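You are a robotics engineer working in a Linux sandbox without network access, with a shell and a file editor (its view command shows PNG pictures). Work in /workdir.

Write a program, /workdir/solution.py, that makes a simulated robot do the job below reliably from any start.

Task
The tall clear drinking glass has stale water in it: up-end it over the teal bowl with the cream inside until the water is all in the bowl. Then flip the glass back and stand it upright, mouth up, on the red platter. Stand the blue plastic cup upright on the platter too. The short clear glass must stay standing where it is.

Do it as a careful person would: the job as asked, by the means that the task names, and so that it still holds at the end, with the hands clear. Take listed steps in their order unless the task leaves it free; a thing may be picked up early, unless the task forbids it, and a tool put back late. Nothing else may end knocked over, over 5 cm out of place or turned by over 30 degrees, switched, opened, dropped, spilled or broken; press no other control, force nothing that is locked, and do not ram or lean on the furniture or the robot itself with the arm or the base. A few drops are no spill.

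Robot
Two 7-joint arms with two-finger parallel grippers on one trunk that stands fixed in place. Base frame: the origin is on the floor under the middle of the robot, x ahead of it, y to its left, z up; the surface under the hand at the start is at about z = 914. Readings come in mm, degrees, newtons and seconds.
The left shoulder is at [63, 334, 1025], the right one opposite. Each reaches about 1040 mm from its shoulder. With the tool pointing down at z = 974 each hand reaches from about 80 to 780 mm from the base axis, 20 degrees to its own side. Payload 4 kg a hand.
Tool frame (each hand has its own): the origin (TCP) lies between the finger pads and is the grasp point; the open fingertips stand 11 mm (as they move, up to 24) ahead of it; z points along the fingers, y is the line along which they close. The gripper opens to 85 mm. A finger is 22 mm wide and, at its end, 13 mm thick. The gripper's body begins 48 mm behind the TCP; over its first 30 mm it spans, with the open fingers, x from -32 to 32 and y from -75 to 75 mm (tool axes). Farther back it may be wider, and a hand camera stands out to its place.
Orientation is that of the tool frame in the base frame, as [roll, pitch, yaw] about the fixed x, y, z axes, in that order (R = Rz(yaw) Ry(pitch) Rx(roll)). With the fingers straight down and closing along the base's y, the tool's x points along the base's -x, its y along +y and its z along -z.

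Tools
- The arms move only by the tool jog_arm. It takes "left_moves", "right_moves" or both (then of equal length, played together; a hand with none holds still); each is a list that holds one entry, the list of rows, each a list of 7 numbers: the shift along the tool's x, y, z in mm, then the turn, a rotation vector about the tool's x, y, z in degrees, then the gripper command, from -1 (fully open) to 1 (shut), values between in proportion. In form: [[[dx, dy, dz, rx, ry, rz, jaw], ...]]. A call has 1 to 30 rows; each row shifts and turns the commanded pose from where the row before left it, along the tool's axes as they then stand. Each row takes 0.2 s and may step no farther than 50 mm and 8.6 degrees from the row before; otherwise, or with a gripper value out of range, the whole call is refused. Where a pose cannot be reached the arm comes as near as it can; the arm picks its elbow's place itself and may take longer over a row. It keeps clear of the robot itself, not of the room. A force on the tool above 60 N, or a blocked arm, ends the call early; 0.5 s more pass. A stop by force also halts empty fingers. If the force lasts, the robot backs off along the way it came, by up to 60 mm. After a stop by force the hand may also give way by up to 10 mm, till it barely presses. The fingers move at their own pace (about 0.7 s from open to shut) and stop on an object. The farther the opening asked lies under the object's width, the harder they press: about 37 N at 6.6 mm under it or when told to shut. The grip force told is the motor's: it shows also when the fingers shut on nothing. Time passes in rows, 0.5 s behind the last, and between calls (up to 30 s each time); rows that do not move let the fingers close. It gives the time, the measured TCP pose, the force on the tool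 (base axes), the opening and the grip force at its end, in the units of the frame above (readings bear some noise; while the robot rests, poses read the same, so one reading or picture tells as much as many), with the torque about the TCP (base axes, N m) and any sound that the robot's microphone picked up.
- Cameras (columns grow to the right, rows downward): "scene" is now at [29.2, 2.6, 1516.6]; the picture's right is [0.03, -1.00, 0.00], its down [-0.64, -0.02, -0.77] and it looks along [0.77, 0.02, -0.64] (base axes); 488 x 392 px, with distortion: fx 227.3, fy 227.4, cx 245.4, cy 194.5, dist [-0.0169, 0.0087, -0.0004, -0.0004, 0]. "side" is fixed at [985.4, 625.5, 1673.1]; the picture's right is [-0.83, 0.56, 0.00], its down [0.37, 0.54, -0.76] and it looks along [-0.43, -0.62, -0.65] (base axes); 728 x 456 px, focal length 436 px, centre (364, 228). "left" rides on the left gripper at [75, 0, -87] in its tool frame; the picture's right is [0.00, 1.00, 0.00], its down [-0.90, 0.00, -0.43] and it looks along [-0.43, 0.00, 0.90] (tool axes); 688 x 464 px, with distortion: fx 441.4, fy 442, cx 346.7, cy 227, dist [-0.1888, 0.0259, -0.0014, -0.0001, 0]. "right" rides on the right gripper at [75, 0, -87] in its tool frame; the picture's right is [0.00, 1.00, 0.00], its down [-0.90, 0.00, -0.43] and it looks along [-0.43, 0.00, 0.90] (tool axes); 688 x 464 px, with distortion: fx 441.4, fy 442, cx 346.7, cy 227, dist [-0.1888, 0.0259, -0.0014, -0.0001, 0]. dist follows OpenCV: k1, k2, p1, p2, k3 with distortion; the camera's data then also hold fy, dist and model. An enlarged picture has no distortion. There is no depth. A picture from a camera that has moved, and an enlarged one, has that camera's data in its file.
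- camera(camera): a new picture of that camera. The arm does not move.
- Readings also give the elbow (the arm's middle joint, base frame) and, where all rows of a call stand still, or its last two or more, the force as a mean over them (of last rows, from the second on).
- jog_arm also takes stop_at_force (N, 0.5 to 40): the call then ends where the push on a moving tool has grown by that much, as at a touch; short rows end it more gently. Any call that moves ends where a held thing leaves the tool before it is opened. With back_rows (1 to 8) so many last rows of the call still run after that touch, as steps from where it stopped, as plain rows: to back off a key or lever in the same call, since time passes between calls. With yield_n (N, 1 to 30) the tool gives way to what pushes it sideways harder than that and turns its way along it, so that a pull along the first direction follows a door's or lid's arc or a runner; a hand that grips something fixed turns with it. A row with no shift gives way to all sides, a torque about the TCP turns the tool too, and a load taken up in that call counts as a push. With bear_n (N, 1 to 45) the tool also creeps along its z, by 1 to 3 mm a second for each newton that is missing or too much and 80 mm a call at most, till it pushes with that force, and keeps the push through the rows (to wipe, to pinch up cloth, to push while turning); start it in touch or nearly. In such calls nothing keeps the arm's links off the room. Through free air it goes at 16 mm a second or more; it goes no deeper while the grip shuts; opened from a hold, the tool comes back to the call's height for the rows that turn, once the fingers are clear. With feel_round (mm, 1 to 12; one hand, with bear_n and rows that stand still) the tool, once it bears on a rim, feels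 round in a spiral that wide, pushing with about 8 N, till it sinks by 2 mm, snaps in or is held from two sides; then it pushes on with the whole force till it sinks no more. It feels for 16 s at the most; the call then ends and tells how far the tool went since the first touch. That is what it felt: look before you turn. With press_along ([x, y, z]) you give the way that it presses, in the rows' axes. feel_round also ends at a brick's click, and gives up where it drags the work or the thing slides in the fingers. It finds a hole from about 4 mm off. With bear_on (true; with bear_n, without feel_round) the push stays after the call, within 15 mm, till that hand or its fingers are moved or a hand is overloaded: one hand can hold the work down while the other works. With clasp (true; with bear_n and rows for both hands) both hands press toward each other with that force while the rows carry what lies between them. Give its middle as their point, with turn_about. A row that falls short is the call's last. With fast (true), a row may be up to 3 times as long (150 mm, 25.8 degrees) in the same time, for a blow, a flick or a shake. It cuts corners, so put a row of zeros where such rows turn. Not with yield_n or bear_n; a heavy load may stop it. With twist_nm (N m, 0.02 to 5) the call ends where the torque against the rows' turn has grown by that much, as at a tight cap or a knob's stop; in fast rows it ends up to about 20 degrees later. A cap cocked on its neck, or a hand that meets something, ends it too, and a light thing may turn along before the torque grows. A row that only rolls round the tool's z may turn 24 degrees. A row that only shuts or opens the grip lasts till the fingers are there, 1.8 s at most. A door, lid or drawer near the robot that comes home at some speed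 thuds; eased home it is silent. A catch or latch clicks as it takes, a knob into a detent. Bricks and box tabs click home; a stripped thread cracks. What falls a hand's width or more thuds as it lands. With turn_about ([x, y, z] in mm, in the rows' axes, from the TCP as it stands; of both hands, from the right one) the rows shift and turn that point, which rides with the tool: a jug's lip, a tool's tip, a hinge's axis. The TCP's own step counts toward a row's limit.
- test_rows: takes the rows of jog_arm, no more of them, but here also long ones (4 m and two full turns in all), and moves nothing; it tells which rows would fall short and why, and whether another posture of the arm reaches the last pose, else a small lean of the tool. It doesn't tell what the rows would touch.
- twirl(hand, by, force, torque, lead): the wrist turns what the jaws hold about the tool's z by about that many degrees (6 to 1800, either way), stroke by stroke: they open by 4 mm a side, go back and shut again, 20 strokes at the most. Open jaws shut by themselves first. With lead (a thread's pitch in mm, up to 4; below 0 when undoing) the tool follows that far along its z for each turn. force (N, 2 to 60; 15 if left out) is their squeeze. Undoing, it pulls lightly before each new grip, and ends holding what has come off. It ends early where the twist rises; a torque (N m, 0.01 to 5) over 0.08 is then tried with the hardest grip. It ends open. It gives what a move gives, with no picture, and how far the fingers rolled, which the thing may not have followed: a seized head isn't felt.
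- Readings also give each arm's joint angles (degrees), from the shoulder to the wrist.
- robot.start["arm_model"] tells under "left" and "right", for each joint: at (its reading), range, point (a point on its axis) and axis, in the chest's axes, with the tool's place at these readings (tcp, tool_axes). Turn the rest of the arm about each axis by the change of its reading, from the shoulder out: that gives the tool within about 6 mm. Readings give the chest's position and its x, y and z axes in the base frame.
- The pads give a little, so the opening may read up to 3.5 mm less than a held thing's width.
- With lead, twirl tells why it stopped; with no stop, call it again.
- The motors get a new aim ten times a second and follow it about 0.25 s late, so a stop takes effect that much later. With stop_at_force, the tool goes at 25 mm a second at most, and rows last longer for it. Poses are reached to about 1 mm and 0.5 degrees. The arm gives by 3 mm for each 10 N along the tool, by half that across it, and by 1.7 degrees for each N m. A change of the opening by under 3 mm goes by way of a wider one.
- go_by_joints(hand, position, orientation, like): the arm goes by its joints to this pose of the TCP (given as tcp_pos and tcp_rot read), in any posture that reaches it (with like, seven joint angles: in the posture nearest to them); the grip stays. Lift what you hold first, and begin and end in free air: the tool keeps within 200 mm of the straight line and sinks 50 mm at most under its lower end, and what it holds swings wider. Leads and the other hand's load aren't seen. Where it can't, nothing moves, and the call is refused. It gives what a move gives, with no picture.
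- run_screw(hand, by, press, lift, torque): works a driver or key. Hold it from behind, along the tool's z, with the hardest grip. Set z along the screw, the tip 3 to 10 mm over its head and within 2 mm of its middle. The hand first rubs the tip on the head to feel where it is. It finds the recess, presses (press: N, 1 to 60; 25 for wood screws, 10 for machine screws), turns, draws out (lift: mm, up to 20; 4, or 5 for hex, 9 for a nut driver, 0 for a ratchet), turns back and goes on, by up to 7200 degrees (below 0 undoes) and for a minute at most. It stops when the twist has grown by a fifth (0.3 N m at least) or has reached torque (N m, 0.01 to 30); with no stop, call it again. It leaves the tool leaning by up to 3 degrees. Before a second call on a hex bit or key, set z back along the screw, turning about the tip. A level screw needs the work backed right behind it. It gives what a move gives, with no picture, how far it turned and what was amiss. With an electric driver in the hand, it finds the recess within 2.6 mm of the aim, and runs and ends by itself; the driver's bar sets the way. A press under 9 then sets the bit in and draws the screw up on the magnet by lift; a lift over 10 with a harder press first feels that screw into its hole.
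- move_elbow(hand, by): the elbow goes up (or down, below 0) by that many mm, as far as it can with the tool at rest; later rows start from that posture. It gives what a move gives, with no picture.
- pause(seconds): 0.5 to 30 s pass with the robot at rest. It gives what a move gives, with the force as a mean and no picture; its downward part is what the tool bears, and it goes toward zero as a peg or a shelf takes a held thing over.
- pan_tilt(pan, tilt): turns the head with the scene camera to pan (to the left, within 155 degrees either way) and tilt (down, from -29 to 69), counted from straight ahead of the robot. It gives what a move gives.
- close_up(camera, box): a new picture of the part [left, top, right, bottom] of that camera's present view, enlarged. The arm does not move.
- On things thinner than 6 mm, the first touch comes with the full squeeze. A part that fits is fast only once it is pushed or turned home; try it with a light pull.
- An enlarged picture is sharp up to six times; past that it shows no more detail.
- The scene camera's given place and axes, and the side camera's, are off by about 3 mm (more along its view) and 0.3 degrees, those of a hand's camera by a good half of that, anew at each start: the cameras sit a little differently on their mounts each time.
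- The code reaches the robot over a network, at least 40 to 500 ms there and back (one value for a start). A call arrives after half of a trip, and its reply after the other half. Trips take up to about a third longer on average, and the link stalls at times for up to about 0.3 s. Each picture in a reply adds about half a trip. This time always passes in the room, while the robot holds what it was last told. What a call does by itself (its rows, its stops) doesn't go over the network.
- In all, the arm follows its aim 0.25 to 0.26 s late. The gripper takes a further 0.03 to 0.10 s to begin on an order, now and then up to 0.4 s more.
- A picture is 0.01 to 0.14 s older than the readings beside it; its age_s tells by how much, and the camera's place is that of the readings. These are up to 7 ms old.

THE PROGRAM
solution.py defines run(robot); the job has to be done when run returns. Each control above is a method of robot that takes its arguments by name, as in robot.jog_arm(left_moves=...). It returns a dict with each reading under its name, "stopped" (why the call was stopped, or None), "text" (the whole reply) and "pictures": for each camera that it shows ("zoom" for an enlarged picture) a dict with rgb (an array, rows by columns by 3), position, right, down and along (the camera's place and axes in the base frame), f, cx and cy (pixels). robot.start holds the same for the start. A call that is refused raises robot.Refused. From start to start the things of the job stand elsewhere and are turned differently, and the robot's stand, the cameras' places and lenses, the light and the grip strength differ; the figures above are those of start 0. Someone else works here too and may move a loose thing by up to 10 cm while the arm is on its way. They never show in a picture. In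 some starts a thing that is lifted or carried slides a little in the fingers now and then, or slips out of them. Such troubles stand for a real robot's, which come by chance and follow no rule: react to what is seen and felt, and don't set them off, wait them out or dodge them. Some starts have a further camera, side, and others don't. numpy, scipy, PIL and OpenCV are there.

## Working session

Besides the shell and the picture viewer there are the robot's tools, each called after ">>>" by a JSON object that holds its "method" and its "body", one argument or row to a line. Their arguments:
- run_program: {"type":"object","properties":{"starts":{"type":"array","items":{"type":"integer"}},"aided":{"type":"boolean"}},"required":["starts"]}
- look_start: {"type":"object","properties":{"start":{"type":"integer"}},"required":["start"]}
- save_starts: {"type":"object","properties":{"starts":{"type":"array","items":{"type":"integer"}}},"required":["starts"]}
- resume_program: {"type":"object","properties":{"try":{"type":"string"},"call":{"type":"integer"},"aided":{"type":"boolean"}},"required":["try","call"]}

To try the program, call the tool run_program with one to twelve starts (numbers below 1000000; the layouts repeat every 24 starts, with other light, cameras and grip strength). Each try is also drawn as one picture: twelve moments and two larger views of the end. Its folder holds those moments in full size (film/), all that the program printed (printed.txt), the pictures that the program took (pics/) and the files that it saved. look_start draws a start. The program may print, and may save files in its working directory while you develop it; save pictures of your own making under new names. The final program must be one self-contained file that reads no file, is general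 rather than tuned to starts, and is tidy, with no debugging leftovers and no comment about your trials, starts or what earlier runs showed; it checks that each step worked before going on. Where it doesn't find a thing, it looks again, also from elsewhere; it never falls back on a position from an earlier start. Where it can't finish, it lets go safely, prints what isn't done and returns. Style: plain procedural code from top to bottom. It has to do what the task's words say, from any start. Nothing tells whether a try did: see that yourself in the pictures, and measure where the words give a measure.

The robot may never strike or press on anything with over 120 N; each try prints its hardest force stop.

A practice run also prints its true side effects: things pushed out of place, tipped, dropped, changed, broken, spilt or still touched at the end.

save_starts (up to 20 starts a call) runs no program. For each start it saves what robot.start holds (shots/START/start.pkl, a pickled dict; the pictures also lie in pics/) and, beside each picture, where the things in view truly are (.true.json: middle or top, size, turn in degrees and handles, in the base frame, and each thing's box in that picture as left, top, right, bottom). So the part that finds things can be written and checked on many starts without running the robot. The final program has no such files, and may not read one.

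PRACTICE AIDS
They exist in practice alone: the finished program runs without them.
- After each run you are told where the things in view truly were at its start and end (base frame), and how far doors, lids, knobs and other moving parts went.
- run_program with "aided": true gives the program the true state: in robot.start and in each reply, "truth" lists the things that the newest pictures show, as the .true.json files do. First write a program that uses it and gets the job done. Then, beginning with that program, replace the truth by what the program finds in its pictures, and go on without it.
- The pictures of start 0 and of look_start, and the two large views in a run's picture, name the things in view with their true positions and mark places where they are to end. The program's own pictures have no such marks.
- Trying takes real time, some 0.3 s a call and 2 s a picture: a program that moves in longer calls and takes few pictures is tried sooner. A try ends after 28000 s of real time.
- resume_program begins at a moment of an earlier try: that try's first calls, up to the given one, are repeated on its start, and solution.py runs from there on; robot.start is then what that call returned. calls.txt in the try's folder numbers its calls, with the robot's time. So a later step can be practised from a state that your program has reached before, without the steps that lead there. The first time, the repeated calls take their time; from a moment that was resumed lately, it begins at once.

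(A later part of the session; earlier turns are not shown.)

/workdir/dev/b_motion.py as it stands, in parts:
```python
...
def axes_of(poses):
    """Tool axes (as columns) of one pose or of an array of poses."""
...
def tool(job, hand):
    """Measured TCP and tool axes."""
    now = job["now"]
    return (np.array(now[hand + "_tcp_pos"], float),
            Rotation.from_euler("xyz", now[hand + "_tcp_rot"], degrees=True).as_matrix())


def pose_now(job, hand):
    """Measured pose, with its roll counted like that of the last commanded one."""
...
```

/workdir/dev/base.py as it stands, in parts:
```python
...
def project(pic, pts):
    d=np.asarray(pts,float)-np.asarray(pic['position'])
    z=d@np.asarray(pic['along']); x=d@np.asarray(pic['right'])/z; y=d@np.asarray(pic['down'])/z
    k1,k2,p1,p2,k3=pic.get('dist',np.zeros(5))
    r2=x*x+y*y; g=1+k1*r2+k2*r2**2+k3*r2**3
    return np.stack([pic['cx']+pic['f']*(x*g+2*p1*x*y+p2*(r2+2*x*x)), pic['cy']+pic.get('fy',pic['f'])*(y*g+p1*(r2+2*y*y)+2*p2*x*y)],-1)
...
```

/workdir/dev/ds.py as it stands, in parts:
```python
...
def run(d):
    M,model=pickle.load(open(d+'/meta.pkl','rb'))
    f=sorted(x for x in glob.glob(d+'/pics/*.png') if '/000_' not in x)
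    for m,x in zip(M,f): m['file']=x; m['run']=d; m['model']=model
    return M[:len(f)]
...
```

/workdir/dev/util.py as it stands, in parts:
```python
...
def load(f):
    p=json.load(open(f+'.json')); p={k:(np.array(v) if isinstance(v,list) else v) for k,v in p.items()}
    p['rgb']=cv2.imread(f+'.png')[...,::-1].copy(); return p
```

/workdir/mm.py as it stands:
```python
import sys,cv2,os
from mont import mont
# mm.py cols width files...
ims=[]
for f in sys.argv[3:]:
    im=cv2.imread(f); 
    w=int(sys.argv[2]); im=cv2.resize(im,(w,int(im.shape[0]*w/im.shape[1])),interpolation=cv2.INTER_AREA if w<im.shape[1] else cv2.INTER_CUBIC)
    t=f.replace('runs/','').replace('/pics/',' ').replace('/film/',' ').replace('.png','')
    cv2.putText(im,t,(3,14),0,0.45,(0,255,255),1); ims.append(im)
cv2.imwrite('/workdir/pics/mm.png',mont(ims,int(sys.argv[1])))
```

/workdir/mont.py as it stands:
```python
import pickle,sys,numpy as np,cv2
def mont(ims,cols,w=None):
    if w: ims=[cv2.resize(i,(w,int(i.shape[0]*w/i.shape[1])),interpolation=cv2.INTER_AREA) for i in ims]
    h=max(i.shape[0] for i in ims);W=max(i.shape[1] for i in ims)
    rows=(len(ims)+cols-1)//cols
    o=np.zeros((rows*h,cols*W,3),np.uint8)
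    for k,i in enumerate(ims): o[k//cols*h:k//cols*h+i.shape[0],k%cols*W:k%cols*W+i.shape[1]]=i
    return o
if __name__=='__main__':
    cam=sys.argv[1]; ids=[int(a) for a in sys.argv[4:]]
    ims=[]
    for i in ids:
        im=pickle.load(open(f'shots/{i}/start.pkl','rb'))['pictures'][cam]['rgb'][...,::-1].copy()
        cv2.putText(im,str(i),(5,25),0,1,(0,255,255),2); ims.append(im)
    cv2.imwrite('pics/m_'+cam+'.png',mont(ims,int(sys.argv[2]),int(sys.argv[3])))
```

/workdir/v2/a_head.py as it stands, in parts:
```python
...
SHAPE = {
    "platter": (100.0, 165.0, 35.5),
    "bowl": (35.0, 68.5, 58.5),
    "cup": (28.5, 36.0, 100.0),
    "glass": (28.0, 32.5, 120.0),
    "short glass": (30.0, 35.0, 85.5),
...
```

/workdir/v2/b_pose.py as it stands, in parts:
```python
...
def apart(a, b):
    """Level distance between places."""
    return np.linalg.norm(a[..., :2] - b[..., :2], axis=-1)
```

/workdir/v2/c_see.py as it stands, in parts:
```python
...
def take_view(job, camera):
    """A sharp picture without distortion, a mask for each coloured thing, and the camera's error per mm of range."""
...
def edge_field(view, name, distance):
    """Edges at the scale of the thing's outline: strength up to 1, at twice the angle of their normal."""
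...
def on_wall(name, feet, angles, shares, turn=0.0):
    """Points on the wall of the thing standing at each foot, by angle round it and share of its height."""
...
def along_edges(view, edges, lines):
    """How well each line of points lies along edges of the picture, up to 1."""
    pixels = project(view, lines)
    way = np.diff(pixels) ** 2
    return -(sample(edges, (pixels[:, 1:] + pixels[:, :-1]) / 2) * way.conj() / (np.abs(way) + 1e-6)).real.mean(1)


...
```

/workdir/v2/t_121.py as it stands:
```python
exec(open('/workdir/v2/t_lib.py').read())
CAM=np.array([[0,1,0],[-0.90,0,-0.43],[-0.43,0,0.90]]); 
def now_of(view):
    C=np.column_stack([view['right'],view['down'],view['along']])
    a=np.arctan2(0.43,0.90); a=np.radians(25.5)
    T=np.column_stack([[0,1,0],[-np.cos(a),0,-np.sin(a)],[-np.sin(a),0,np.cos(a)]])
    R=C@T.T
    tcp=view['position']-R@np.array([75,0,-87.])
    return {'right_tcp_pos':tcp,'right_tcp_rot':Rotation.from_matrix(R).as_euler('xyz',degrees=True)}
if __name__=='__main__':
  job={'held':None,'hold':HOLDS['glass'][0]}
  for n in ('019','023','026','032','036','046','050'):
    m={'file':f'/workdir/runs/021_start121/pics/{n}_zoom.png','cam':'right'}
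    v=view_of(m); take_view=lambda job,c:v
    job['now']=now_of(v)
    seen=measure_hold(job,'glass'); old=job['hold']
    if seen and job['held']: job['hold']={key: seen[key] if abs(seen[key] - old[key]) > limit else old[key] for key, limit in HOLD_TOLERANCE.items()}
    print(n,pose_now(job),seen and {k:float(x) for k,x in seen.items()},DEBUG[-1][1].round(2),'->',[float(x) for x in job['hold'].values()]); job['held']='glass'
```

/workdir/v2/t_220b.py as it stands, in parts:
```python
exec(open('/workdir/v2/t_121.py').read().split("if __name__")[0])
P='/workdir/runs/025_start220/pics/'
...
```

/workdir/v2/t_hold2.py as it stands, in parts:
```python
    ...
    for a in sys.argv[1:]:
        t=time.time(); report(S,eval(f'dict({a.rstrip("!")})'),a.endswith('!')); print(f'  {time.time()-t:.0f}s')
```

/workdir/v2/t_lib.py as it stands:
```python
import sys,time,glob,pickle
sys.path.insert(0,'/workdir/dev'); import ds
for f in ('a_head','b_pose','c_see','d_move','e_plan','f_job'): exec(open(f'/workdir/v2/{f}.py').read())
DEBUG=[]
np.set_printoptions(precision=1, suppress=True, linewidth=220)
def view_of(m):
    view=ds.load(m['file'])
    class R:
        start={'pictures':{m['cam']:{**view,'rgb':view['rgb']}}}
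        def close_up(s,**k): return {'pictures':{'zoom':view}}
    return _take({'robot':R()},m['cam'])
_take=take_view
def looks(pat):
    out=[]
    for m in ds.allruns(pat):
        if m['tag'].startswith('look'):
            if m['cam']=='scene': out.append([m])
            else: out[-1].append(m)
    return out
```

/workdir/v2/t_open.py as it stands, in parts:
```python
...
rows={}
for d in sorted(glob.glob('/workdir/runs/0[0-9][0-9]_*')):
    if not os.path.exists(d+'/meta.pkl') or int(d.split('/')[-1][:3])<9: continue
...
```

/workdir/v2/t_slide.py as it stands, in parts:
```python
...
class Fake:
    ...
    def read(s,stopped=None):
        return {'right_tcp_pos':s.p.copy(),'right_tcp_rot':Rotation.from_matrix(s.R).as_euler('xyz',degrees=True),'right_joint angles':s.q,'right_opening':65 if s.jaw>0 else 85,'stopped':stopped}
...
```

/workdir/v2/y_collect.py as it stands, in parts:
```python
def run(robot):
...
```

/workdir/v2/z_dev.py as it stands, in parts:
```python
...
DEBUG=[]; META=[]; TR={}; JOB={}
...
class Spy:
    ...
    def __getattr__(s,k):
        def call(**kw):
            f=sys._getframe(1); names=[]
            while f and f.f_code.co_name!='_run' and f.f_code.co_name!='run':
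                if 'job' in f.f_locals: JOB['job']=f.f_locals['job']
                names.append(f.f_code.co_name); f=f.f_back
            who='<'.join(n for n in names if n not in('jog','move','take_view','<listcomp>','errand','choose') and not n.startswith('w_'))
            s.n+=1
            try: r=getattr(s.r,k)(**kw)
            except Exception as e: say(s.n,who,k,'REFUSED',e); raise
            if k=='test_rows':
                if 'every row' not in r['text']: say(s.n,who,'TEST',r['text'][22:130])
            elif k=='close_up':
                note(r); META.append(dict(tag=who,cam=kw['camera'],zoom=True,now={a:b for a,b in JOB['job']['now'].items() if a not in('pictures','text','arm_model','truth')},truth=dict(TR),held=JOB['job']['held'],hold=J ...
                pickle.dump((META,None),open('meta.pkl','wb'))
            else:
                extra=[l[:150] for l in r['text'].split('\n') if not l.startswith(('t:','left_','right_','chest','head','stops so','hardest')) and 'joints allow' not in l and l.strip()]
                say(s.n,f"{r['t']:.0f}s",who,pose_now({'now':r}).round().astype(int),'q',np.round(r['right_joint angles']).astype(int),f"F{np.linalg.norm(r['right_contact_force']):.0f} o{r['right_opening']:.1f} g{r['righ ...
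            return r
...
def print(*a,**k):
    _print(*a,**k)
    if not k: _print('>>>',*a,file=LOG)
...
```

```bash
cd /workdir; cp v2/solution_027.py solution.py; tail -32 runs/030_start7/log.txt | cut -c1-190; echo; tail -42 runs/030_start13/log.txt | grep -v see | cut -c1-170 | head -24
```

```text
      see glass [ 456.8 -104.9] err 3.5 said 2.5 support 0.24 second 0.00 [0.49] 
48 75s pick_up [ 453 -116  941   65   30    0] q [ -24   30  -23  136 -100   44  163] F1 o84.8 g0 e [ 248 -420 1392]
49 77s set_jaw<pick_up [ 452 -116  942   65   30    0] q [ -24   30  -23  136 -100   45  164] F1 o55.3 g34 e [ 245 -419 1388]
      MOVED glass [455.0, -102.0, 974.0] -> [458.0, -103.0, 974.0] tilt 0
50 82s pick_up [ 452 -116 1074   65   30    0] q [-28   8 -24 126 -76  53 123] F3 o57.7 g34 e [ 107 -361 1443]
      HELD glass [ 5.6  0.4 24.3] tilt 33 z 992.0
      hold None 0.28
54 88s  [ 788  157 1077   53   30    0] q [ 26  50   0  52 -50  31  59] F3 o57.1 g32 e [ 353 -196 1297]
      SLID glass [10.9  0.1 28.7] tilt 36 z 998.0
      hold None 0.32
57 95s come_over<set_down<put_back [ 453 -115 1068   67   30    0] q [-30  10 -27 125 -75  54 125] F2 o55.0 g33 e [ 120 -374 1439]
      SLID glass [10.1 -0.4 34.3] tilt 44 z 985.0
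      hold None 0.31
61 99s set_down<put_back [ 451 -117  984   68   30    0] q [-28  23 -26 132 -87  46 148] F5 o55.0 g32 e [ 203 -410 1412]
64 102s set_down<put_back [ 452 -117  984   68   30    0] q [-28  23 -26 131 -86  46 148] F1 o55.0 g33 e [ 203 -410 1415] stopped in row 3 (right hand): the force on the tool changed by as m
>>> glass 26 the glass found no footing
65 104s regroup [ 451 -118 1074   68   30    0] q [-30  10 -25 124 -73  55 123] F3 o55.0 g33 e [ 119 -368 1441]
67 108s regroup [ 371 -320 1190   45   30    0] q [-57 -12  -1 119 -58  91 110] F3 o54.8 g32 e [  11 -264 1437]
69 111s come_over<set_down<put_back [ 450 -115 1075   67   30    0] q [-30   9 -27 124 -74  54 122] F3 o54.8 g32 e [ 114 -369 1439]
      hold None 0.33
73 116s set_down<put_back [ 454 -117 1003   68   30    0] q [-31  21 -30 130 -84  46 142] F1 o0.0 g26 e [ 182 -413 1417] stopped in row 8 (right hand): the held thing left the tool; the comm
      SLID glass [ -5.3  -5.2 110.8] tilt 88 z 898.0
>>> glass 40 stopped in row 8 (right hand): the held thing left the tool; the commanded pose is now the measured one
74 118s regroup [ 454 -116 1120   67   24    0] q [-35   8 -28 122 -76  61 122] F1 o0.0 g28 e [  99 -368 1444]
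76 122s regroup [ 370 -320 1189   45   24    0] q [-63 -10  -3 123 -62  94 118] F1 o0.0 g28 e [  22 -271 1441]
77 124s set_jaw<regroup [ 370 -320 1189   45   24    0] q [-63  -9  -2 123 -62  94 118] F0 o84.9 g0 e [  26 -268 1440]
      see glass NONE support 0.10 second 0.09 [0.22, 0.11, 0.35] 
      see glass NONE support 0.10 second 0.09 [0.18, 0.06, 0.35] 
84 141s swing<look [ 370 -320 1189   45   24    0] q [-63  -9  -2 123 -62  94 118] F1 o84.9 g0 e [  26 -268 1440]
      see glass NONE support 0.10 second 0.10 [0.0, 0.35, 0.0] 
88 150s swing<look [ 370 -320 1189   45   24    0] q [-63  -9  -2 123 -62  94 118] F1 o84.9 g0 e [  26 -268 1440]
      see glass NONE support 0.10 second 0.10 [0.2, 0.18, 0.35] 

173 292s pick_up [510  49 995  25  32   0] q [  7  40 -65 121 -61 -61  60] F1 o85.2 g0 e [ 326 -303 1352]
175 296s pick_up [552  68 964  25  32   0] q [  9  47 -61 115 -55 -60  62] F1 o85.2 g0 e [ 360 -291 1315]
176 297s set_jaw<pick_up [553  68 964  25  32   0] q [  9  47 -61 115 -55 -60  62] F1 o65.1 g43 e [ 360 -288 1315]
177 303s pick_up [ 553   68 1118   25   32    0] q [  1  31 -70 102 -84 -50  89] F1 o65.1 g43 e [ 271 -335 1390]
      HELD cup [ 8.2 -0.4 13. ] tilt 0 z 1068.0
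      hold {'height': 52.0, 'ahead': 15.0, 'pitch': 32.0, 'aside': 0.0} 0.92
180 306s  [ 600  -39 1118   25   32    0] q [-23  29 -76 108 -84 -36  96] F1 o65.1 g42 e [ 236 -415 1395]
      hold {'height': 52.0, 'ahead': 15.0, 'pitch': 32.0, 'aside': 0.0} 0.87
183 310s come_over<set_down<put_back [ 588   96 1119   45   32    0] q [-10  40 -77  96 -90 -33 118] F1 o65.1 g43 e [ 322 -384 1350]
      hold {'height': 52.0, 'ahead': 15.0, 'pitch': 32.0, 'aside': 0.0} 0.89
187 315s set_down<put_back [ 585   97 1005   45   32    0] q [ -6  50 -71 106 -58 -36  91] F1 o65.1 g43 e [ 376 -373 1299]
190 321s set_down<put_back [587  97 964  45  32   0] q [ -5  57 -70 108 -48 -40  86] F1 o65.1 g43 e [ 406 -372 1262] stopped in row 18 (right hand): the force on the tool
191 323s set_jaw<set_down<put_back [587  97 964  45  32   0] q [ -5  57 -70 108 -48 -40  86] F1 o85.1 g0 e [ 406 -372 1262]
192 327s set_down<put_back [ 552   62 1118   45   32    0] q [-17  33 -77 105 -90 -26 113] F1 o85.1 g0 e [ 268 -407 1386]
199 in_reach<plan_grip<come_over<pick_up TEST short: row 1, 2, 3, 4 (row 1: joint 7 at its end (1 is at the shoulder); short by 16.0 mm and 17.0 degrees; 
200 in_reach<plan_grip<come_over<pick_up TEST short: row 1, 2, 3, 4 (row 1: joint 7 at its end (1 is at the shoulder); short by 26.0 mm and 27.0 degrees; 
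202 336s come_over<pick_up [ 564   68 1120   50   32    0] q [-19  38 -81 101 -97 -26 128] F2 o85.1 g0 e [ 300 -425 1358]
206 342s pick_up [ 564   68 1040   50   32    0] q [-15  45 -74 109 -66 -26 101] F1 o85.1 g0 e [ 339 -415 1328]
208 345s pick_up [ 596  105 1010   50   32    0] q [ -8  51 -70 103 -62 -28 101] F0 o85.1 g0 e [ 381 -382 1290]
209 346s set_jaw<pick_up [ 596  105 1011   50   32    0] q [ -8  51 -70 103 -62 -28 101] F1 o71.9 g42 e [ 378 -384 1292]
210 352s pick_up [ 595  106 1165   50   32    0] q [ -11   42  -82   87 -107  -34  142] F1 o71.9 g42 e [ 327 -392 1347]
      HELD cup [-37.5   0.1  28.7] tilt 0 z 1068.0
      hold {'height': 100.0, 'ahead': 4.5, 'pitch': 32.0, 'aside': 0.0} 0.90
212 in_reach<plan_on_platter TEST short: row 1, 2 (row 1: joint 7 at its end (1 is at the shoulder); short by 31.0 mm and 0.0 degrees; another
```

```bash
cd /workdir; cat > v2/t_ext.py <<'EOF'
exec(open('/workdir/v2/t_121.py').read().split("if __name__")[0])
import os
from multiprocessing import Pool
cv2.setNumThreads(1)
def samples():
    S=[]
    for d in sorted(glob.glob('/workdir/runs/0[0-9][0-9]_*')):
        if not os.path.exists(d+'/meta.pkl') or int(d.split('/')[-1][:3])<23: continue
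        try: M=ds.run(d)
        except Exception: continue
        for m in M:
            if m['cam']=='right' and m['tag'].startswith('measure_hold'):
                tcp,axes=tool(m); p0=m['hold']['pitch']
                cand=[n for n in ('glass','cup') if n in m['truth']]
                if not cand: continue
                name=m.get('held') or min(cand,key=lambda n:apart(np.array(m['truth'][n]['centre']),tcp))
                if name not in m['truth']: continue
                t=m['truth'][name]
                up=axes_of([0,0,0,0,p0,0])@(axes.T@(t['centre']-tcp)); h=SHAPE[name][2]/2-up[2]
                if np.linalg.norm(up[:2])>35 or h>140: continue
                S.append(dict(file=m['file'],cam='right',now=m['now'],held=m.get('held'),name=name,p0=p0,h=h,a=up[0],s=up[1],tilt=t['tilt']))
    for f in sorted(glob.glob('/workdir/runs/029_start317/pics/*_zoom.png')):
        n=int(f[-12:-9]); p=json.load(open(f.replace('.png','.json')))['position']
        if n<116 or p[2]>1450 or p[1]>300: continue
        S.append(dict(file=f,cam='right',now={**now_of(ds.load(f)),'right_opening':56},held='glass',name='glass',p0=22,h=26,a=20,s=0,tilt=0))
    return S
import json
def one(a):
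    m,fn,kw=a
    global take_view
    v=view_of(m); take_view=lambda j,c:v
    job={'view':v,'now':m['now'],'held':m['held'],'hold':{'height':64 if m['name']=='glass' else 77,'ahead':5,'pitch':m['p0']}}
    r=globals()[fn](job,m['name'],**kw); c=DEBUG[-1][1]
    if r is None: return (np.nan,)*4+(c,)
    return (r['height']-m['h'],r['ahead']-m['a'],r['aside']-m['s'],r['pitch']-m['p0'],c)
def report(S,fn,kw={},show=False):
    with Pool(os.cpu_count()) as P: E=np.array(P.map(one,[(m,fn,kw) for m in S]))
    print(fn,kw)
    for name in('glass','cup'):
      for label,sel in (('open',lambda m:not m['held']),('low',lambda m:m['held'] and m['h']<50),('mid',lambda m:m['held'] and 50<=m['h']<90),('deep',lambda m:m['held'] and m['h']>=90)):
        s=np.array([m['name']==name and bool(sel(m)) for m in S]); e=E[s]
        if len(e): print(f'  {name:5} {label:4} n{len(e)} none {np.isnan(e[:,0]).sum()} |h|>6: {(abs(e[:,0])>6).sum()} |h|>12: {(abs(e[:,0])>12).sum()} |a|>6 {(abs(e[:,1])>6).sum()} |p|>7: {(abs(e[:,3])>7).sum()} clear min {e[:,4].min():.2f} 10% {np.percentile(e[:,4],10):.2f} med {np.median(e[:,4]):.2f}')
    if show:
        for m,e in zip(S,E):
            if not(abs(e[0])<=6 and abs(e[3])<=7): print('    ',m['file'][14:].replace('/pics/',' ')[:-9],m['name'],f"h {m['h']:.0f} a {m['a']:.0f} tilt {m['tilt']} o {m['now']['right_opening']}",pose_now(m)[4:].round(),np.round(e,2).tolist())
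    return E
if __name__=='__main__':
    S=samples(); print(len(S),os.cpu_count()); t=time.time(); report(S,'measure_hold'); print(time.time()-t)
    for name in('glass','cup'):
        A=np.array([(m['h'],m['a'],m['now']['right_opening']) for m in S if m['name']==name and m['held'] and '317' not in m['file']])
        for lo in range(20,130,10):
            s=(A[:,0]>=lo)&(A[:,0]<lo+10)
            if s.any(): print(name,lo,s.sum(),'open',A[s,2].min(),A[s,2].max(),'ahead',A[s,1].min().round(),A[s,1].max().round())
EOF
python v2/t_ext.py
```

```text
158 2
measure_hold {}
  glass open n6 none 0 |h|>6: 0 |h|>12: 0 |a|>6 0 |p|>7: 0 clear min 0.55 10% 0.56 med 0.64
  glass low  n52 none 29 |h|>6: 15 |h|>12: 15 |a|>6 11 |p|>7: 2 clear min 0.21 10% 0.28 med 0.43
  glass mid  n36 none 3 |h|>6: 0 |h|>12: 0 |a|>6 0 |p|>7: 0 clear min 0.28 10% 0.57 med 0.69
  glass deep n23 none 0 |h|>6: 0 |h|>12: 0 |a|>6 0 |p|>7: 0 clear min 0.64 10% 0.68 med 0.77
  cup   open n5 none 0 |h|>6: 0 |h|>12: 0 |a|>6 0 |p|>7: 0 clear min 0.92 10% 0.93 med 0.93
  cup   low  n14 none 0 |h|>6: 0 |h|>12: 0 |a|>6 0 |p|>7: 0 clear min 0.71 10% 0.76 med 0.87
  cup   mid  n13 none 0 |h|>6: 0 |h|>12: 0 |a|>6 0 |p|>7: 0 clear min 0.88 10% 0.90 med 0.93
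  cup   deep n9 none 0 |h|>6: 1 |h|>12: 0 |a|>6 2 |p|>7: 0 clear min 0.79 10% 0.79 med 0.90
19.006839990615845
glass 20 12 open 54.8 58.0 ahead 12.0 21.0
glass 30 18 open 55.2 58.2 ahead 2.0 17.0
glass 40 11 open 56.0 59.2 ahead 0.0 15.0
glass 50 6 open 57.2 59.2 ahead 2.0 7.0
glass 60 24 open 55.0 60.8 ahead 4.0 35.0
glass 70 6 open 63.2 64.0 ahead 6.0 8.0
glass 100 20 open 61.6 65.2 ahead 3.0 10.0
glass 110 1 open 67.0 67.0 ahead 2.0 2.0
glass 120 2 open 67.0 67.0 ahead 2.0 2.0
cup 20 2 open 62.8 62.8 ahead 13.0 13.0
cup 30 3 open 62.8 62.9 ahead 13.0 15.0
cup 40 9 open 63.9 65.6 ahead 12.0 17.0
cup 50 3 open 67.7 67.7 ahead 10.0 11.0
cup 60 1 open 69.0 69.0 ahead 7.0 7.0
cup 70 9 open 70.2 71.3 ahead 2.0 6.0
cup 90 7 open 71.9 73.6 ahead -4.0 10.0
cup 100 2 open 73.1 73.1 ahead 10.0 10.0
```

```bash
cd /workdir; tail -18 runs/030_start13/log.txt | cut -c1-250; python - <<'EOF'
exec(open('/workdir/v2/t_ext.py').read().rsplit("if __name__",1)[0])
S=[m for m in samples() if m['name']=='glass' and m['held'] and m['h']<50 and '317' not in m['file']]
import subprocess
S=S[::3][:12]
print([(m['file'][-20:-9],round(m['h']),round(m['a']),m['p0'],m['tilt']) for m in S])
subprocess.run(['python','mm.py','4','400']+[m['file'][9:] for m in S])
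EOF
```

```text
206 342s pick_up [ 564   68 1040   50   32    0] q [-15  45 -74 109 -66 -26 101] F1 o85.1 g0 e [ 339 -415 1328]
      see cup [596.9 107.4] err 1.2 said 2.1 support 0.62 second 0.00 [0.87] 
208 345s pick_up [ 596  105 1010   50   32    0] q [ -8  51 -70 103 -62 -28 101] F0 o85.1 g0 e [ 381 -382 1290]
209 346s set_jaw<pick_up [ 596  105 1011   50   32    0] q [ -8  51 -70 103 -62 -28 101] F1 o71.9 g42 e [ 378 -384 1292]
210 352s pick_up [ 595  106 1165   50   32    0] q [ -11   42  -82   87 -107  -34  142] F1 o71.9 g42 e [ 327 -392 1347]
      HELD cup [-37.5   0.1  28.7] tilt 0 z 1068.0
      hold {'height': 100.0, 'ahead': 4.5, 'pitch': 32.0, 'aside': 0.0} 0.90
212 in_reach<plan_on_platter TEST short: row 1, 2 (row 1: joint 7 at its end (1 is at the shoulder); short by 31.0 mm and 0.0 degrees; another
215 358s  [ 799  215 1163   37   32    0] q [  28   63  -71   20 -106  -52  168] F2 o71.9 g42 e [ 393 -165 1220]
      hold {'height': 100.0, 'ahead': 4.5, 'pitch': 32.0, 'aside': 0.0} 0.92
218 362s come_over<set_down<put_back [ 627  138 1164   67   32    0] q [  -6   64 -104   70 -107  -52  175] F1 o71.9 g43 e [ 434 -382 1214]
      hold {'height': 100.0, 'ahead': 4.5, 'pitch': 32.0, 'aside': 0.0} 0.91
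222 368s set_down<put_back [ 628  138 1053   68   32    0] q [ -9  71 -96  82 -98 -41 168] F1 o71.9 g42 e [ 449 -408 1168]
      see short glass NONE support 0.01 second 0.00 [0.26, 0.13] 
225 372s set_down<put_back [ 628  137 1049   68   32    0] q [ -9  72 -96  82 -98 -40 168] F1 o71.9 g42 e [ 451 -406 1163] stopped in row 5 (right hand): the force on the tool changed by as much as was asked; the commanded pose now lies on the row's 
>>> cup 96 the cup found no footing
226 374s regroup [ 628  138 1163   67   32    0] q [  -5   66 -107   70 -104  -55  175] F1 o71.9 g42 e [ 439 -377 1199]
228 381s regroup [ 370 -321 1192   45   32    0] q [ -82   73 -154  116 -128  -75  162] F2 o71.9 g42 e [ 101 -732 1154]
[('t1/pics/033', 25, 14, 30.0, 0), ('10/pics/026', 33, 10, 22.0, 0), ('10/pics/064', 26, 16, 30.0, 0), ('10/pics/103', 41, 15, 22.0, 0), ('13/pics/026', 36, 16, 22.0, 0), ('13/pics/065', 26, 21, 30.0, 0), ('13/pics/103', 39, 14, 22.0, 0), ('17/pics/058', 46, 3, 22.0, 0), ('20/pics/025', 35, 6, 22.0, 1), ('20/pics/078', 45, 6, 22.0, 0), ('22/pics/026', 39, 2, 22.0, 0), ('22/pics/065', 23, 13, 30.0, 0)]
```

View /workdir/pics/mm.png

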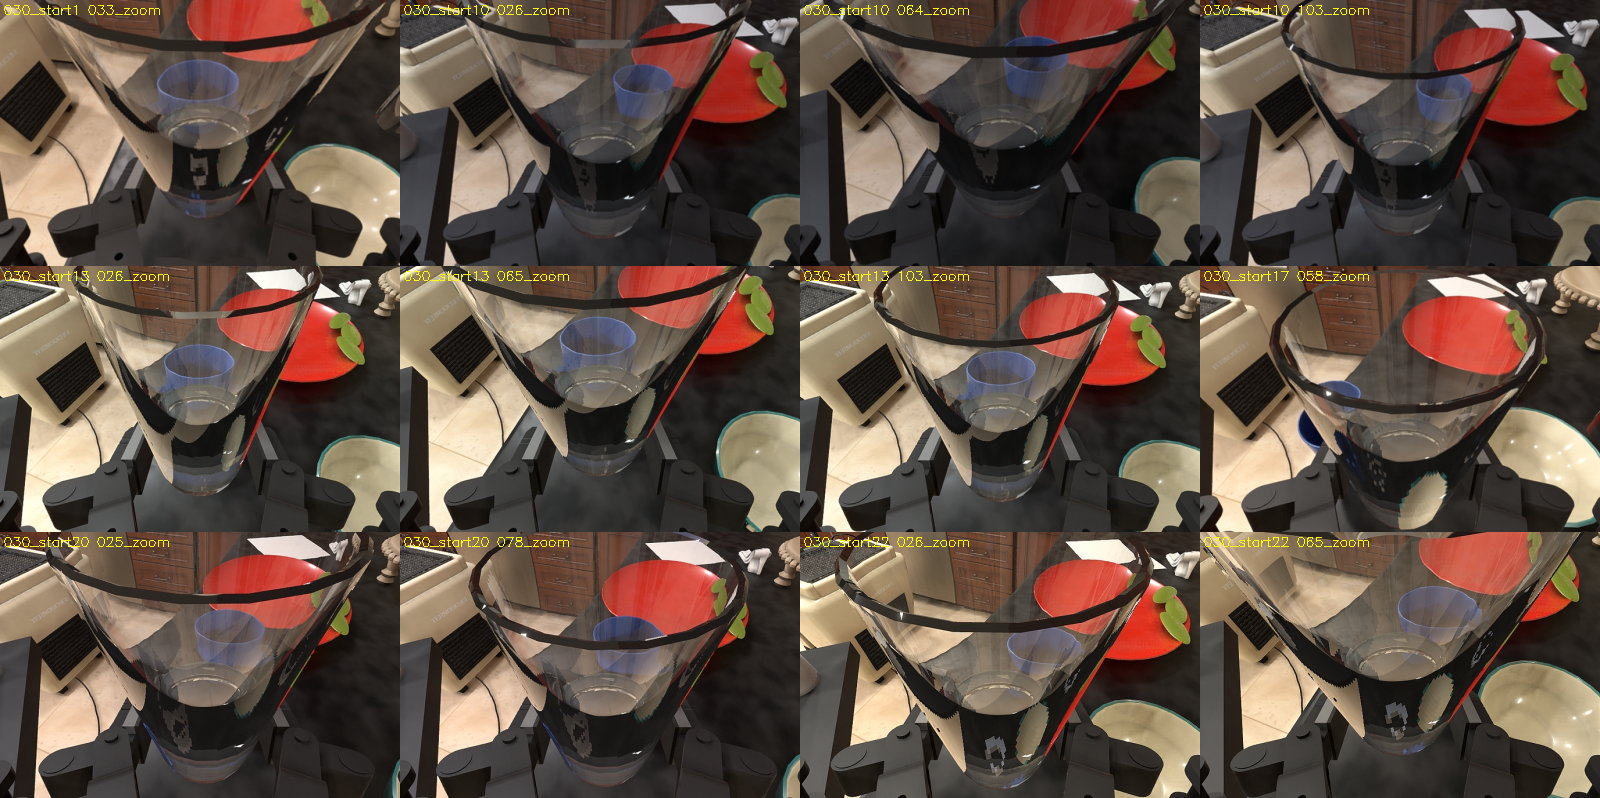

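```bash
cd /workdir; cat > v2/t_ext2.py <<'EOF'
exec(open('/workdir/v2/t_ext.py').read().rsplit("if __name__",1)[0])
def flanks(view,name,feet):
    foot, rim, height = SHAPE[name]
    eye = view["position"] - feet
    facing = np.arctan2(eye[:, 1:2], eye[:, :1])
    flank = np.arccos(np.clip((foot + (rim - foot) * eye[:, 2] / height) / np.hypot(*eye[:, :2].T), -1, 1))
    return [on_wall(name, feet, facing + way * flank[:, None], np.linspace(0.05, 0.9, 7)) for way in (1, -1)]
def v1(job,name,wf=0.4,ws=0.4,least=0.5,neutral=None,dist=200,wo=0,keep=400,pen=0.01,amax=26,share=0.04):
    view, (tcp, axes), usual = take_view(job, "right"), tool(job), job["hold"]
    edges, play = edge_field(view, name, dist), 3.0 if job["held"] else 7.5
    feet = np.array(list(itertools.product(np.arange(-9, amax, 1.5), np.arange(-play, play + 1, 1.5),
                                           -np.arange(SHAPE[name][2] + 16, 14, -2))))
    rims, floors = (on_wall(name, feet, np.linspace(0, 2 * np.pi, 25), s) for s in (1.0, share))
    foot,rr,H=SHAPE[name]
    dia=2*(foot+(rr-foot)*np.minimum(-feet[:,2]/H,1))
    prior=-wo*np.maximum(np.abs(dia-job['now']['right_opening'])-3.5,0)*bool(job['held'])
    fits = []
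    for pitch in usual["pitch"] + np.arange(-15, 16, 3):
        turn = axes_of([0, 0, 0, 0, pitch, 0]) @ axes.T
        level = {**view, **{key: turn @ view[key] for key in ("right", "down", "along")},
                 "position": turn @ (view["position"] - tcp)}
        rim = along_edges(level, edges, rims)
        shown = (project(level, rims).imag>0).mean(1)
        rim = rim/np.maximum(shown,least) if neutral is None else rim+neutral*(1-shown)
        sides=sum(along_edges(level,edges,s) for s in flanks(level,name,feet))/2
        score = (rim + wf * along_edges(level, edges, floors) + ws*sides)/(1+wf+ws)+prior
        best = score.argmax()
        fits.append((score.max() - pen/(1+wf+ws) * abs(pitch - usual["pitch"]), score[best], pitch, *feet[best]))
    _, clearness, pitch, ahead, aside, depth = max(fits)
    DEBUG.append(('hold',clearness))
    return {"height": -depth, "ahead": ahead, "pitch": pitch, "aside": aside}
if __name__=='__main__':
    S=samples()
    if not os.environ.get('ALL'): S=[m for i,m in enumerate(S) if m['name']=='glass' and ('317' not in m['file'] or i%3==0)]
    for a in sys.argv[1:]:
        t=time.time(); report(S,'v1',eval(f'dict({a.rstrip("!")})'),a.endswith('!')); print(f'  {time.time()-t:.0f}s')
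EOF
python v2/t_ext2.py '!' 'neutral=0.5' 'ws=0.8' 'ws=0.8,neutral=0.5,wf=0.6'
```

```text
v1 {}
  glass open n6 none 0 |h|>6: 0 |h|>12: 0 |a|>6 0 |p|>7: 0 clear min 0.45 10% 0.47 med 0.51
  glass low  n45 none 0 |h|>6: 13 |h|>12: 7 |a|>6 8 |p|>7: 4 clear min 0.26 10% 0.40 med 0.48
  glass mid  n36 none 0 |h|>6: 3 |h|>12: 3 |a|>6 3 |p|>7: 0 clear min 0.31 10% 0.52 med 0.59
  glass deep n23 none 0 |h|>6: 0 |h|>12: 0 |a|>6 0 |p|>7: 3 clear min 0.56 10% 0.57 med 0.63
     030_start1 038 glass h 24 a 14 tilt 0 o 58.0 [30.  0.] [11.5, 8.54, -2.96, -6.0, 0.46]
     030_start10 026 glass h 33 a 10 tilt 0 o 55.2 [22. -0.] [7.42, 6.0, -1.05, -3.0, 0.46]
     030_start10 033 glass h 33 a 10 tilt 0 o 55.2 [22. -0.] [7.28, 6.05, -0.81, -3.0, 0.46]
     030_start10 064 glass h 26 a 16 tilt 0 o 54.8 [30.  0.] [11.63, 0.18, 1.11, 0.0, 0.34]
     030_start13 065 glass h 26 a 21 tilt 0 o 55.2 [30. -0.] [15.64, 2.84, -0.63, 3.0, 0.45]
     030_start13 073 glass h 26 a 21 tilt 0 o 55.2 [30. -0.] [7.6, -0.18, 2.0, -3.0, 0.44]
     030_start20 116 glass h 120 a 2 tilt 1 o 67.0 [22. -0.] [1.91, -0.67, -0.4, 9.0, 0.63]
     030_start20 120 glass h 120 a 2 tilt 1 o 67.0 [22.  0.] [1.79, -0.56, -0.81, 9.0, 0.63]
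     030_start20 123 glass h 119 a 2 tilt 1 o 67.0 [22. -0.] [4.6, -0.08, -1.81, 9.0, 0.63]
     030_start22 065 glass h 23 a 13 tilt 0 o 56.4 [30. -0.] [11.5, 6.93, 1.83, 3.0, 0.41]
     030_start22 070 glass h 23 a 12 tilt 0 o 56.4 [30.  0.] [111.2, 4.26, 1.63, 9.0, 0.5]
     030_start22 074 glass h 23 a 13 tilt 0 o 56.4 [30.  0.] [17.42, 5.14, -0.29, 3.0, 0.44]
     030_start7 064 glass h 67 a 25 tilt 33 o 57.7 [30. -0.] [62.7, -17.24, 2.96, 0.0, 0.31]
     030_start7 069 glass h 66 a 30 tilt 36 o 57.1 [30.  0.] [66.11, -22.82, 3.11, 3.0, 0.39]
     030_start7 073 glass h 68 a 35 tilt 44 o 55.0 [30. -0.] [61.58, -16.73, -1.9, 0.0, 0.31]
     029_start317 116 glass h 26 a 20 tilt 0 o 56 [22. -0.] [110.0, -12.5, 0.0, 12.0, 0.48]
     029_start317 164 glass h 26 a 20 tilt 0 o 56 [22.  0.] [110.0, -12.5, 0.0, 9.0, 0.39]
     029_start317 219 glass h 26 a 20 tilt 0 o 56 [22. -0.] [110.0, -12.5, 0.0, 9.0, 0.38]
     029_start317 263 glass h 26 a 20 tilt 0 o 56 [22.  0.] [76.0, 5.5, 1.5, 3.0, 0.26]
  43s
v1 {'neutral': 0.5}
  glass open n6 none 0 |h|>6: 0 |h|>12: 0 |a|>6 0 |p|>7: 0 clear min 0.45 10% 0.47 med 0.51
  glass low  n45 none 0 |h|>6: 15 |h|>12: 7 |a|>6 1 |p|>7: 2 clear min 0.44 10% 0.48 med 0.52
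  glass mid  n36 none 0 |h|>6: 3 |h|>12: 3 |a|>6 2 |p|>7: 0 clear min 0.37 10% 0.52 med 0.59
  glass deep n23 none 0 |h|>6: 0 |h|>12: 0 |a|>6 0 |p|>7: 3 clear min 0.56 10% 0.57 med 0.63
  42s
v1 {'ws': 0.8}
  glass open n6 none 0 |h|>6: 0 |h|>12: 0 |a|>6 0 |p|>7: 0 clear min 0.46 10% 0.49 med 0.54
  glass low  n45 none 0 |h|>6: 13 |h|>12: 9 |a|>6 6 |p|>7: 4 clear min 0.35 10% 0.44 med 0.51
  glass mid  n36 none 0 |h|>6: 3 |h|>12: 3 |a|>6 3 |p|>7: 0 clear min 0.36 10% 0.52 med 0.60
  glass deep n23 none 0 |h|>6: 0 |h|>12: 0 |a|>6 0 |p|>7: 3 clear min 0.56 10% 0.58 med 0.65
  43s
v1 {'ws': 0.8, 'neutral': 0.5, 'wf': 0.6}
  glass open n6 none 0 |h|>6: 0 |h|>12: 0 |a|>6 0 |p|>7: 0 clear min 0.43 10% 0.46 med 0.50
  glass low  n45 none 0 |h|>6: 20 |h|>12: 10 |a|>6 3 |p|>7: 3 clear min 0.44 10% 0.49 med 0.54
  glass mid  n36 none 0 |h|>6: 3 |h|>12: 3 |a|>6 3 |p|>7: 0 clear min 0.35 10% 0.49 med 0.57
  glass deep n23 none 0 |h|>6: 0 |h|>12: 0 |a|>6 0 |p|>7: 3 clear min 0.55 10% 0.56 med 0.63
  42s
```

```bash
cd /workdir; python v2/t_ext2.py 'wo=0.05,neutral=0.45!' 'wo=0.05,neutral=0.45,dist=140' 'wo=0.05,neutral=0.45,dist=100' 'wo=0.05,neutral=0.45,ws=0.2,wf=0.3' 'wo=0.05,neutral=0.45,share=0.0' 'wo=0.05,neutral=0.45,wf=0.0' | grep -v "cup\|open"
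```

```text
v1 {'wo': 0.05, 'neutral': 0.45}
  glass low  n45 none 0 |h|>6: 11 |h|>12: 5 |a|>6 1 |p|>7: 2 clear min 0.42 10% 0.45 med 0.49
  glass mid  n36 none 0 |h|>6: 3 |h|>12: 3 |a|>6 2 |p|>7: 0 clear min 0.35 10% 0.52 med 0.59
  glass deep n23 none 0 |h|>6: 0 |h|>12: 0 |a|>6 0 |p|>7: 3 clear min 0.56 10% 0.57 med 0.63
     030_start10 026 glass h 33 a 10 tilt 0 o 55.2 [22. -0.] [-12.58, -1.5, 1.95, 0.0, 0.47]
     030_start10 029 glass h 33 a 11 tilt 0 o 55.2 [22.  0.] [-10.54, -1.62, 1.61, 0.0, 0.48]
     030_start10 064 glass h 26 a 16 tilt 0 o 54.8 [30.  0.] [-10.37, -1.32, 1.11, 0.0, 0.44]
     030_start10 069 glass h 26 a 17 tilt 0 o 54.8 [30.  0.] [-6.2, -1.82, 0.91, 0.0, 0.48]
     030_start10 073 glass h 26 a 16 tilt 1 o 54.8 [29. -0.] [-8.24, -1.07, 0.82, 0.0, 0.42]
     030_start20 032 glass h 35 a 6 tilt 0 o 56.0 [22. -0.] [-19.27, -2.75, -0.88, 0.0, 0.42]
     030_start20 116 glass h 120 a 2 tilt 1 o 67.0 [22. -0.] [1.91, -0.67, -0.4, 9.0, 0.63]
     030_start20 120 glass h 120 a 2 tilt 1 o 67.0 [22.  0.] [1.79, -0.56, -0.81, 9.0, 0.63]
     030_start20 123 glass h 119 a 2 tilt 1 o 67.0 [22. -0.] [4.6, -0.08, -1.81, 9.0, 0.63]
     030_start22 026 glass h 39 a 2 tilt 0 o 56.0 [22.  0.] [-19.09, 2.04, 0.24, 3.0, 0.51]
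     030_start7 029 glass h 35 a 9 tilt 4 o 55.7 [22.  0.] [-17.28, 2.61, -2.83, 0.0, 0.48]
     030_start7 033 glass h 36 a 9 tilt 4 o 55.7 [22. -0.] [-15.59, 3.2, -2.5, 0.0, 0.49]
     030_start7 064 glass h 67 a 25 tilt 33 o 57.7 [30. -0.] [-49.3, -12.74, -1.54, 0.0, 0.35]
     030_start7 069 glass h 66 a 30 tilt 36 o 57.1 [30.  0.] [-39.89, -4.82, -2.89, -3.0, 0.38]
     030_start7 073 glass h 68 a 35 tilt 44 o 55.0 [30. -0.] [-52.42, -27.23, -0.4, 6.0, 0.4]
     029_start317 164 glass h 26 a 20 tilt 0 o 56 [22.  0.] [10.0, -6.5, 0.0, -15.0, 0.5]
     029_start317 219 glass h 26 a 20 tilt 0 o 56 [22. -0.] [8.0, 5.5, 3.0, -6.0, 0.45]
     029_start317 263 glass h 26 a 20 tilt 0 o 56 [22.  0.] [4.0, 2.5, 3.0, -9.0, 0.47]
  42s
v1 {'wo': 0.05, 'neutral': 0.45, 'dist': 140}
  glass low  n45 none 0 |h|>6: 5 |h|>12: 0 |a|>6 5 |p|>7: 2 clear min 0.43 10% 0.46 med 0.51
  glass mid  n36 none 0 |h|>6: 3 |h|>12: 3 |a|>6 2 |p|>7: 0 clear min 0.36 10% 0.53 med 0.60
  glass deep n23 none 0 |h|>6: 0 |h|>12: 0 |a|>6 0 |p|>7: 3 clear min 0.53 10% 0.56 med 0.63
  42s
v1 {'wo': 0.05, 'neutral': 0.45, 'dist': 100}
  glass low  n45 none 0 |h|>6: 6 |h|>12: 0 |a|>6 5 |p|>7: 2 clear min 0.42 10% 0.46 med 0.52
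  glass mid  n36 none 0 |h|>6: 3 |h|>12: 3 |a|>6 3 |p|>7: 0 clear min 0.36 10% 0.52 med 0.60
  glass deep n23 none 0 |h|>6: 0 |h|>12: 0 |a|>6 0 |p|>7: 5 clear min 0.52 10% 0.54 med 0.59
  45s
v1 {'wo': 0.05, 'neutral': 0.45, 'ws': 0.2, 'wf': 0.3}
  glass low  n45 none 0 |h|>6: 7 |h|>12: 2 |a|>6 3 |p|>7: 0 clear min 0.41 10% 0.43 med 0.48
  glass mid  n36 none 0 |h|>6: 3 |h|>12: 3 |a|>6 3 |p|>7: 0 clear min 0.38 10% 0.52 med 0.61
  glass deep n23 none 0 |h|>6: 0 |h|>12: 0 |a|>6 0 |p|>7: 0 clear min 0.58 10% 0.58 med 0.65
  44s
v1 {'wo': 0.05, 'neutral': 0.45, 'share': 0.0}
  glass low  n45 none 0 |h|>6: 9 |h|>12: 6 |a|>6 2 |p|>7: 3 clear min 0.42 10% 0.45 med 0.49
  glass mid  n36 none 0 |h|>6: 3 |h|>12: 3 |a|>6 2 |p|>7: 0 clear min 0.35 10% 0.51 med 0.59
  glass deep n23 none 0 |h|>6: 0 |h|>12: 0 |a|>6 0 |p|>7: 3 clear min 0.53 10% 0.55 med 0.63
  43s
v1 {'wo': 0.05, 'neutral': 0.45, 'wf': 0.0}
  glass low  n45 none 0 |h|>6: 6 |h|>12: 3 |a|>6 1 |p|>7: 0 clear min 0.47 10% 0.51 med 0.57
  glass mid  n36 none 0 |h|>6: 3 |h|>12: 3 |a|>6 1 |p|>7: 0 clear min 0.42 10% 0.58 med 0.68
  glass deep n23 none 0 |h|>6: 0 |h|>12: 0 |a|>6 0 |p|>7: 1 clear min 0.62 10% 0.64 med 0.72
  42s
```

```bash
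cd /workdir; ALL=1 python v2/t_ext2.py 'wo=0.05,neutral=0.45,ws=0.2,wf=0.3,dist=140!' 'wo=0.05,neutral=0.45,ws=0.3,wf=0.3,dist=150' 'wo=0.05,neutral=0.45,ws=0.0,wf=0.4,dist=140' 'wo=0.05,neutral=0.4,ws=0.3,wf=0.4,dist=150'
```

```text
v1 {'wo': 0.05, 'neutral': 0.45, 'ws': 0.2, 'wf': 0.3, 'dist': 140}
  glass open n6 none 0 |h|>6: 0 |h|>12: 0 |a|>6 0 |p|>7: 0 clear min 0.47 10% 0.48 med 0.52
  glass low  n52 none 0 |h|>6: 13 |h|>12: 0 |a|>6 11 |p|>7: 0 clear min 0.41 10% 0.43 med 0.50
  glass mid  n36 none 0 |h|>6: 3 |h|>12: 3 |a|>6 3 |p|>7: 0 clear min 0.38 10% 0.53 med 0.62
  glass deep n23 none 0 |h|>6: 0 |h|>12: 0 |a|>6 0 |p|>7: 2 clear min 0.55 10% 0.57 med 0.65
  cup   open n5 none 0 |h|>6: 0 |h|>12: 0 |a|>6 0 |p|>7: 0 clear min 0.82 10% 0.83 med 0.87
  cup   low  n14 none 0 |h|>6: 0 |h|>12: 0 |a|>6 0 |p|>7: 0 clear min 0.71 10% 0.72 med 0.78
  cup   mid  n13 none 0 |h|>6: 0 |h|>12: 0 |a|>6 0 |p|>7: 0 clear min 0.83 10% 0.84 med 0.87
  cup   deep n9 none 0 |h|>6: 2 |h|>12: 0 |a|>6 3 |p|>7: 0 clear min 0.83 10% 0.83 med 0.85
     030_start1 188 cup h 96 a -3 tilt 0 o 73.6 [32.  0.] [10.22, 10.54, 0.15, -3.0, 0.83]
     030_start1 191 cup h 97 a -3 tilt 0 o 73.6 [32.  0.] [6.99, 10.41, -2.06, -3.0, 0.85]
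     030_start10 064 glass h 26 a 16 tilt 0 o 54.8 [30.  0.] [-10.37, 6.18, 2.61, 0.0, 0.41]
     030_start13 069 glass h 26 a 20 tilt 1 o 55.2 [30.  0.] [6.13, 2.83, -0.16, 0.0, 0.5]
     030_start20 116 glass h 120 a 2 tilt 1 o 67.0 [22. -0.] [1.91, -0.67, -0.4, 9.0, 0.63]
     030_start20 123 glass h 119 a 2 tilt 1 o 67.0 [22. -0.] [4.6, -0.08, -1.81, 9.0, 0.65]
     030_start22 070 glass h 23 a 12 tilt 0 o 56.4 [30.  0.] [7.2, 2.76, 0.13, 0.0, 0.45]
     030_start7 064 glass h 67 a 25 tilt 33 o 57.7 [30. -0.] [-49.3, -12.74, -1.54, 0.0, 0.4]
     030_start7 069 glass h 66 a 30 tilt 36 o 57.1 [30.  0.] [-43.89, -7.82, -2.89, 0.0, 0.39]
     030_start7 073 glass h 68 a 35 tilt 44 o 55.0 [30. -0.] [-46.42, -9.23, -0.4, 0.0, 0.38]
     029_start317 116 glass h 26 a 20 tilt 0 o 56 [22. -0.] [-8.0, -5.0, 0.0, 0.0, 0.45]
     029_start317 132 glass h 26 a 20 tilt 0 o 56 [22.  0.] [-8.0, -3.5, -3.0, 0.0, 0.41]
     029_start317 164 glass h 26 a 20 tilt 0 o 56 [22.  0.] [-10.0, -17.0, 1.5, 0.0, 0.43]
     029_start317 180 glass h 26 a 20 tilt 0 o 56 [22.  0.] [-10.0, -17.0, 1.5, 0.0, 0.43]
     029_start317 196 glass h 26 a 20 tilt 0 o 56 [22. -0.] [-10.0, -17.0, 1.5, 0.0, 0.43]
     029_start317 219 glass h 26 a 20 tilt 0 o 56 [22. -0.] [-10.0, -17.0, 1.5, 0.0, 0.43]
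     029_start317 235 glass h 26 a 20 tilt 0 o 56 [22. -0.] [-10.0, -17.0, 1.5, 0.0, 0.43]
     029_start317 250 glass h 26 a 20 tilt 0 o 56 [22. -0.] [-10.0, -17.0, 1.5, 0.0, 0.42]
     029_start317 263 glass h 26 a 20 tilt 0 o 56 [22.  0.] [-10.0, -14.0, -1.5, 0.0, 0.43]
     029_start317 273 glass h 26 a 20 tilt 0 o 56 [22.  0.] [-10.0, -14.0, -1.5, 0.0, 0.43]
  62s
v1 {'wo': 0.05, 'neutral': 0.45, 'ws': 0.3, 'wf': 0.3, 'dist': 150}
  glass open n6 none 0 |h|>6: 0 |h|>12: 0 |a|>6 0 |p|>7: 0 clear min 0.47 10% 0.49 med 0.53
  glass low  n52 none 0 |h|>6: 10 |h|>12: 0 |a|>6 8 |p|>7: 1 clear min 0.41 10% 0.42 med 0.50
  glass mid  n36 none 0 |h|>6: 3 |h|>12: 3 |a|>6 2 |p|>7: 0 clear min 0.37 10% 0.54 med 0.62
  glass deep n23 none 0 |h|>6: 0 |h|>12: 0 |a|>6 0 |p|>7: 3 clear min 0.56 10% 0.58 med 0.65
  cup   open n5 none 0 |h|>6: 0 |h|>12: 0 |a|>6 0 |p|>7: 0 clear min 0.81 10% 0.82 med 0.86
  cup   low  n14 none 0 |h|>6: 0 |h|>12: 0 |a|>6 0 |p|>7: 0 clear min 0.70 10% 0.71 med 0.77
  cup   mid  n13 none 0 |h|>6: 0 |h|>12: 0 |a|>6 0 |p|>7: 0 clear min 0.82 10% 0.82 med 0.88
  cup   deep n9 none 0 |h|>6: 3 |h|>12: 0 |a|>6 3 |p|>7: 0 clear min 0.83 10% 0.83 med 0.85
  63s
v1 {'wo': 0.05, 'neutral': 0.45, 'ws': 0.0, 'wf': 0.4, 'dist': 140}
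  glass open n6 none 0 |h|>6: 1 |h|>12: 0 |a|>6 1 |p|>7: 0 clear min 0.44 10% 0.45 med 0.48
  glass low  n52 none 0 |h|>6: 16 |h|>12: 0 |a|>6 20 |p|>7: 0 clear min 0.41 10% 0.42 med 0.47
  glass mid  n36 none 0 |h|>6: 3 |h|>12: 3 |a|>6 3 |p|>7: 0 clear min 0.42 10% 0.50 med 0.59
  glass deep n23 none 0 |h|>6: 0 |h|>12: 0 |a|>6 0 |p|>7: 0 clear min 0.54 10% 0.55 med 0.60
  cup   open n5 none 0 |h|>6: 0 |h|>12: 0 |a|>6 0 |p|>7: 0 clear min 0.90 10% 0.90 med 0.91
  cup   low  n14 none 0 |h|>6: 0 |h|>12: 0 |a|>6 0 |p|>7: 0 clear min 0.69 10% 0.70 med 0.78
  cup   mid  n13 none 0 |h|>6: 0 |h|>12: 0 |a|>6 0 |p|>7: 0 clear min 0.86 10% 0.87 med 0.90
  cup   deep n9 none 0 |h|>6: 1 |h|>12: 0 |a|>6 2 |p|>7: 0 clear min 0.83 10% 0.83 med 0.88
  60s
v1 {'wo': 0.05, 'neutral': 0.4, 'ws': 0.3, 'wf': 0.4, 'dist': 150}
  glass open n6 none 0 |h|>6: 0 |h|>12: 0 |a|>6 0 |p|>7: 0 clear min 0.46 10% 0.47 med 0.50
  glass low  n52 none 0 |h|>6: 14 |h|>12: 2 |a|>6 11 |p|>7: 1 clear min 0.38 10% 0.39 med 0.47
  glass mid  n36 none 0 |h|>6: 3 |h|>12: 3 |a|>6 3 |p|>7: 0 clear min 0.34 10% 0.52 med 0.60
  glass deep n23 none 0 |h|>6: 0 |h|>12: 0 |a|>6 0 |p|>7: 3 clear min 0.54 10% 0.56 med 0.64
  cup   open n5 none 0 |h|>6: 0 |h|>12: 0 |a|>6 0 |p|>7: 0 clear min 0.81 10% 0.82 med 0.85
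  cup   low  n14 none 0 |h|>6: 0 |h|>12: 0 |a|>6 0 |p|>7: 0 clear min 0.68 10% 0.69 med 0.75
  cup   mid  n13 none 0 |h|>6: 0 |h|>12: 0 |a|>6 0 |p|>7: 0 clear min 0.82 10% 0.82 med 0.87
  cup   deep n9 none 0 |h|>6: 3 |h|>12: 0 |a|>6 3 |p|>7: 0 clear min 0.83 10% 0.83 med 0.85
  62s
```

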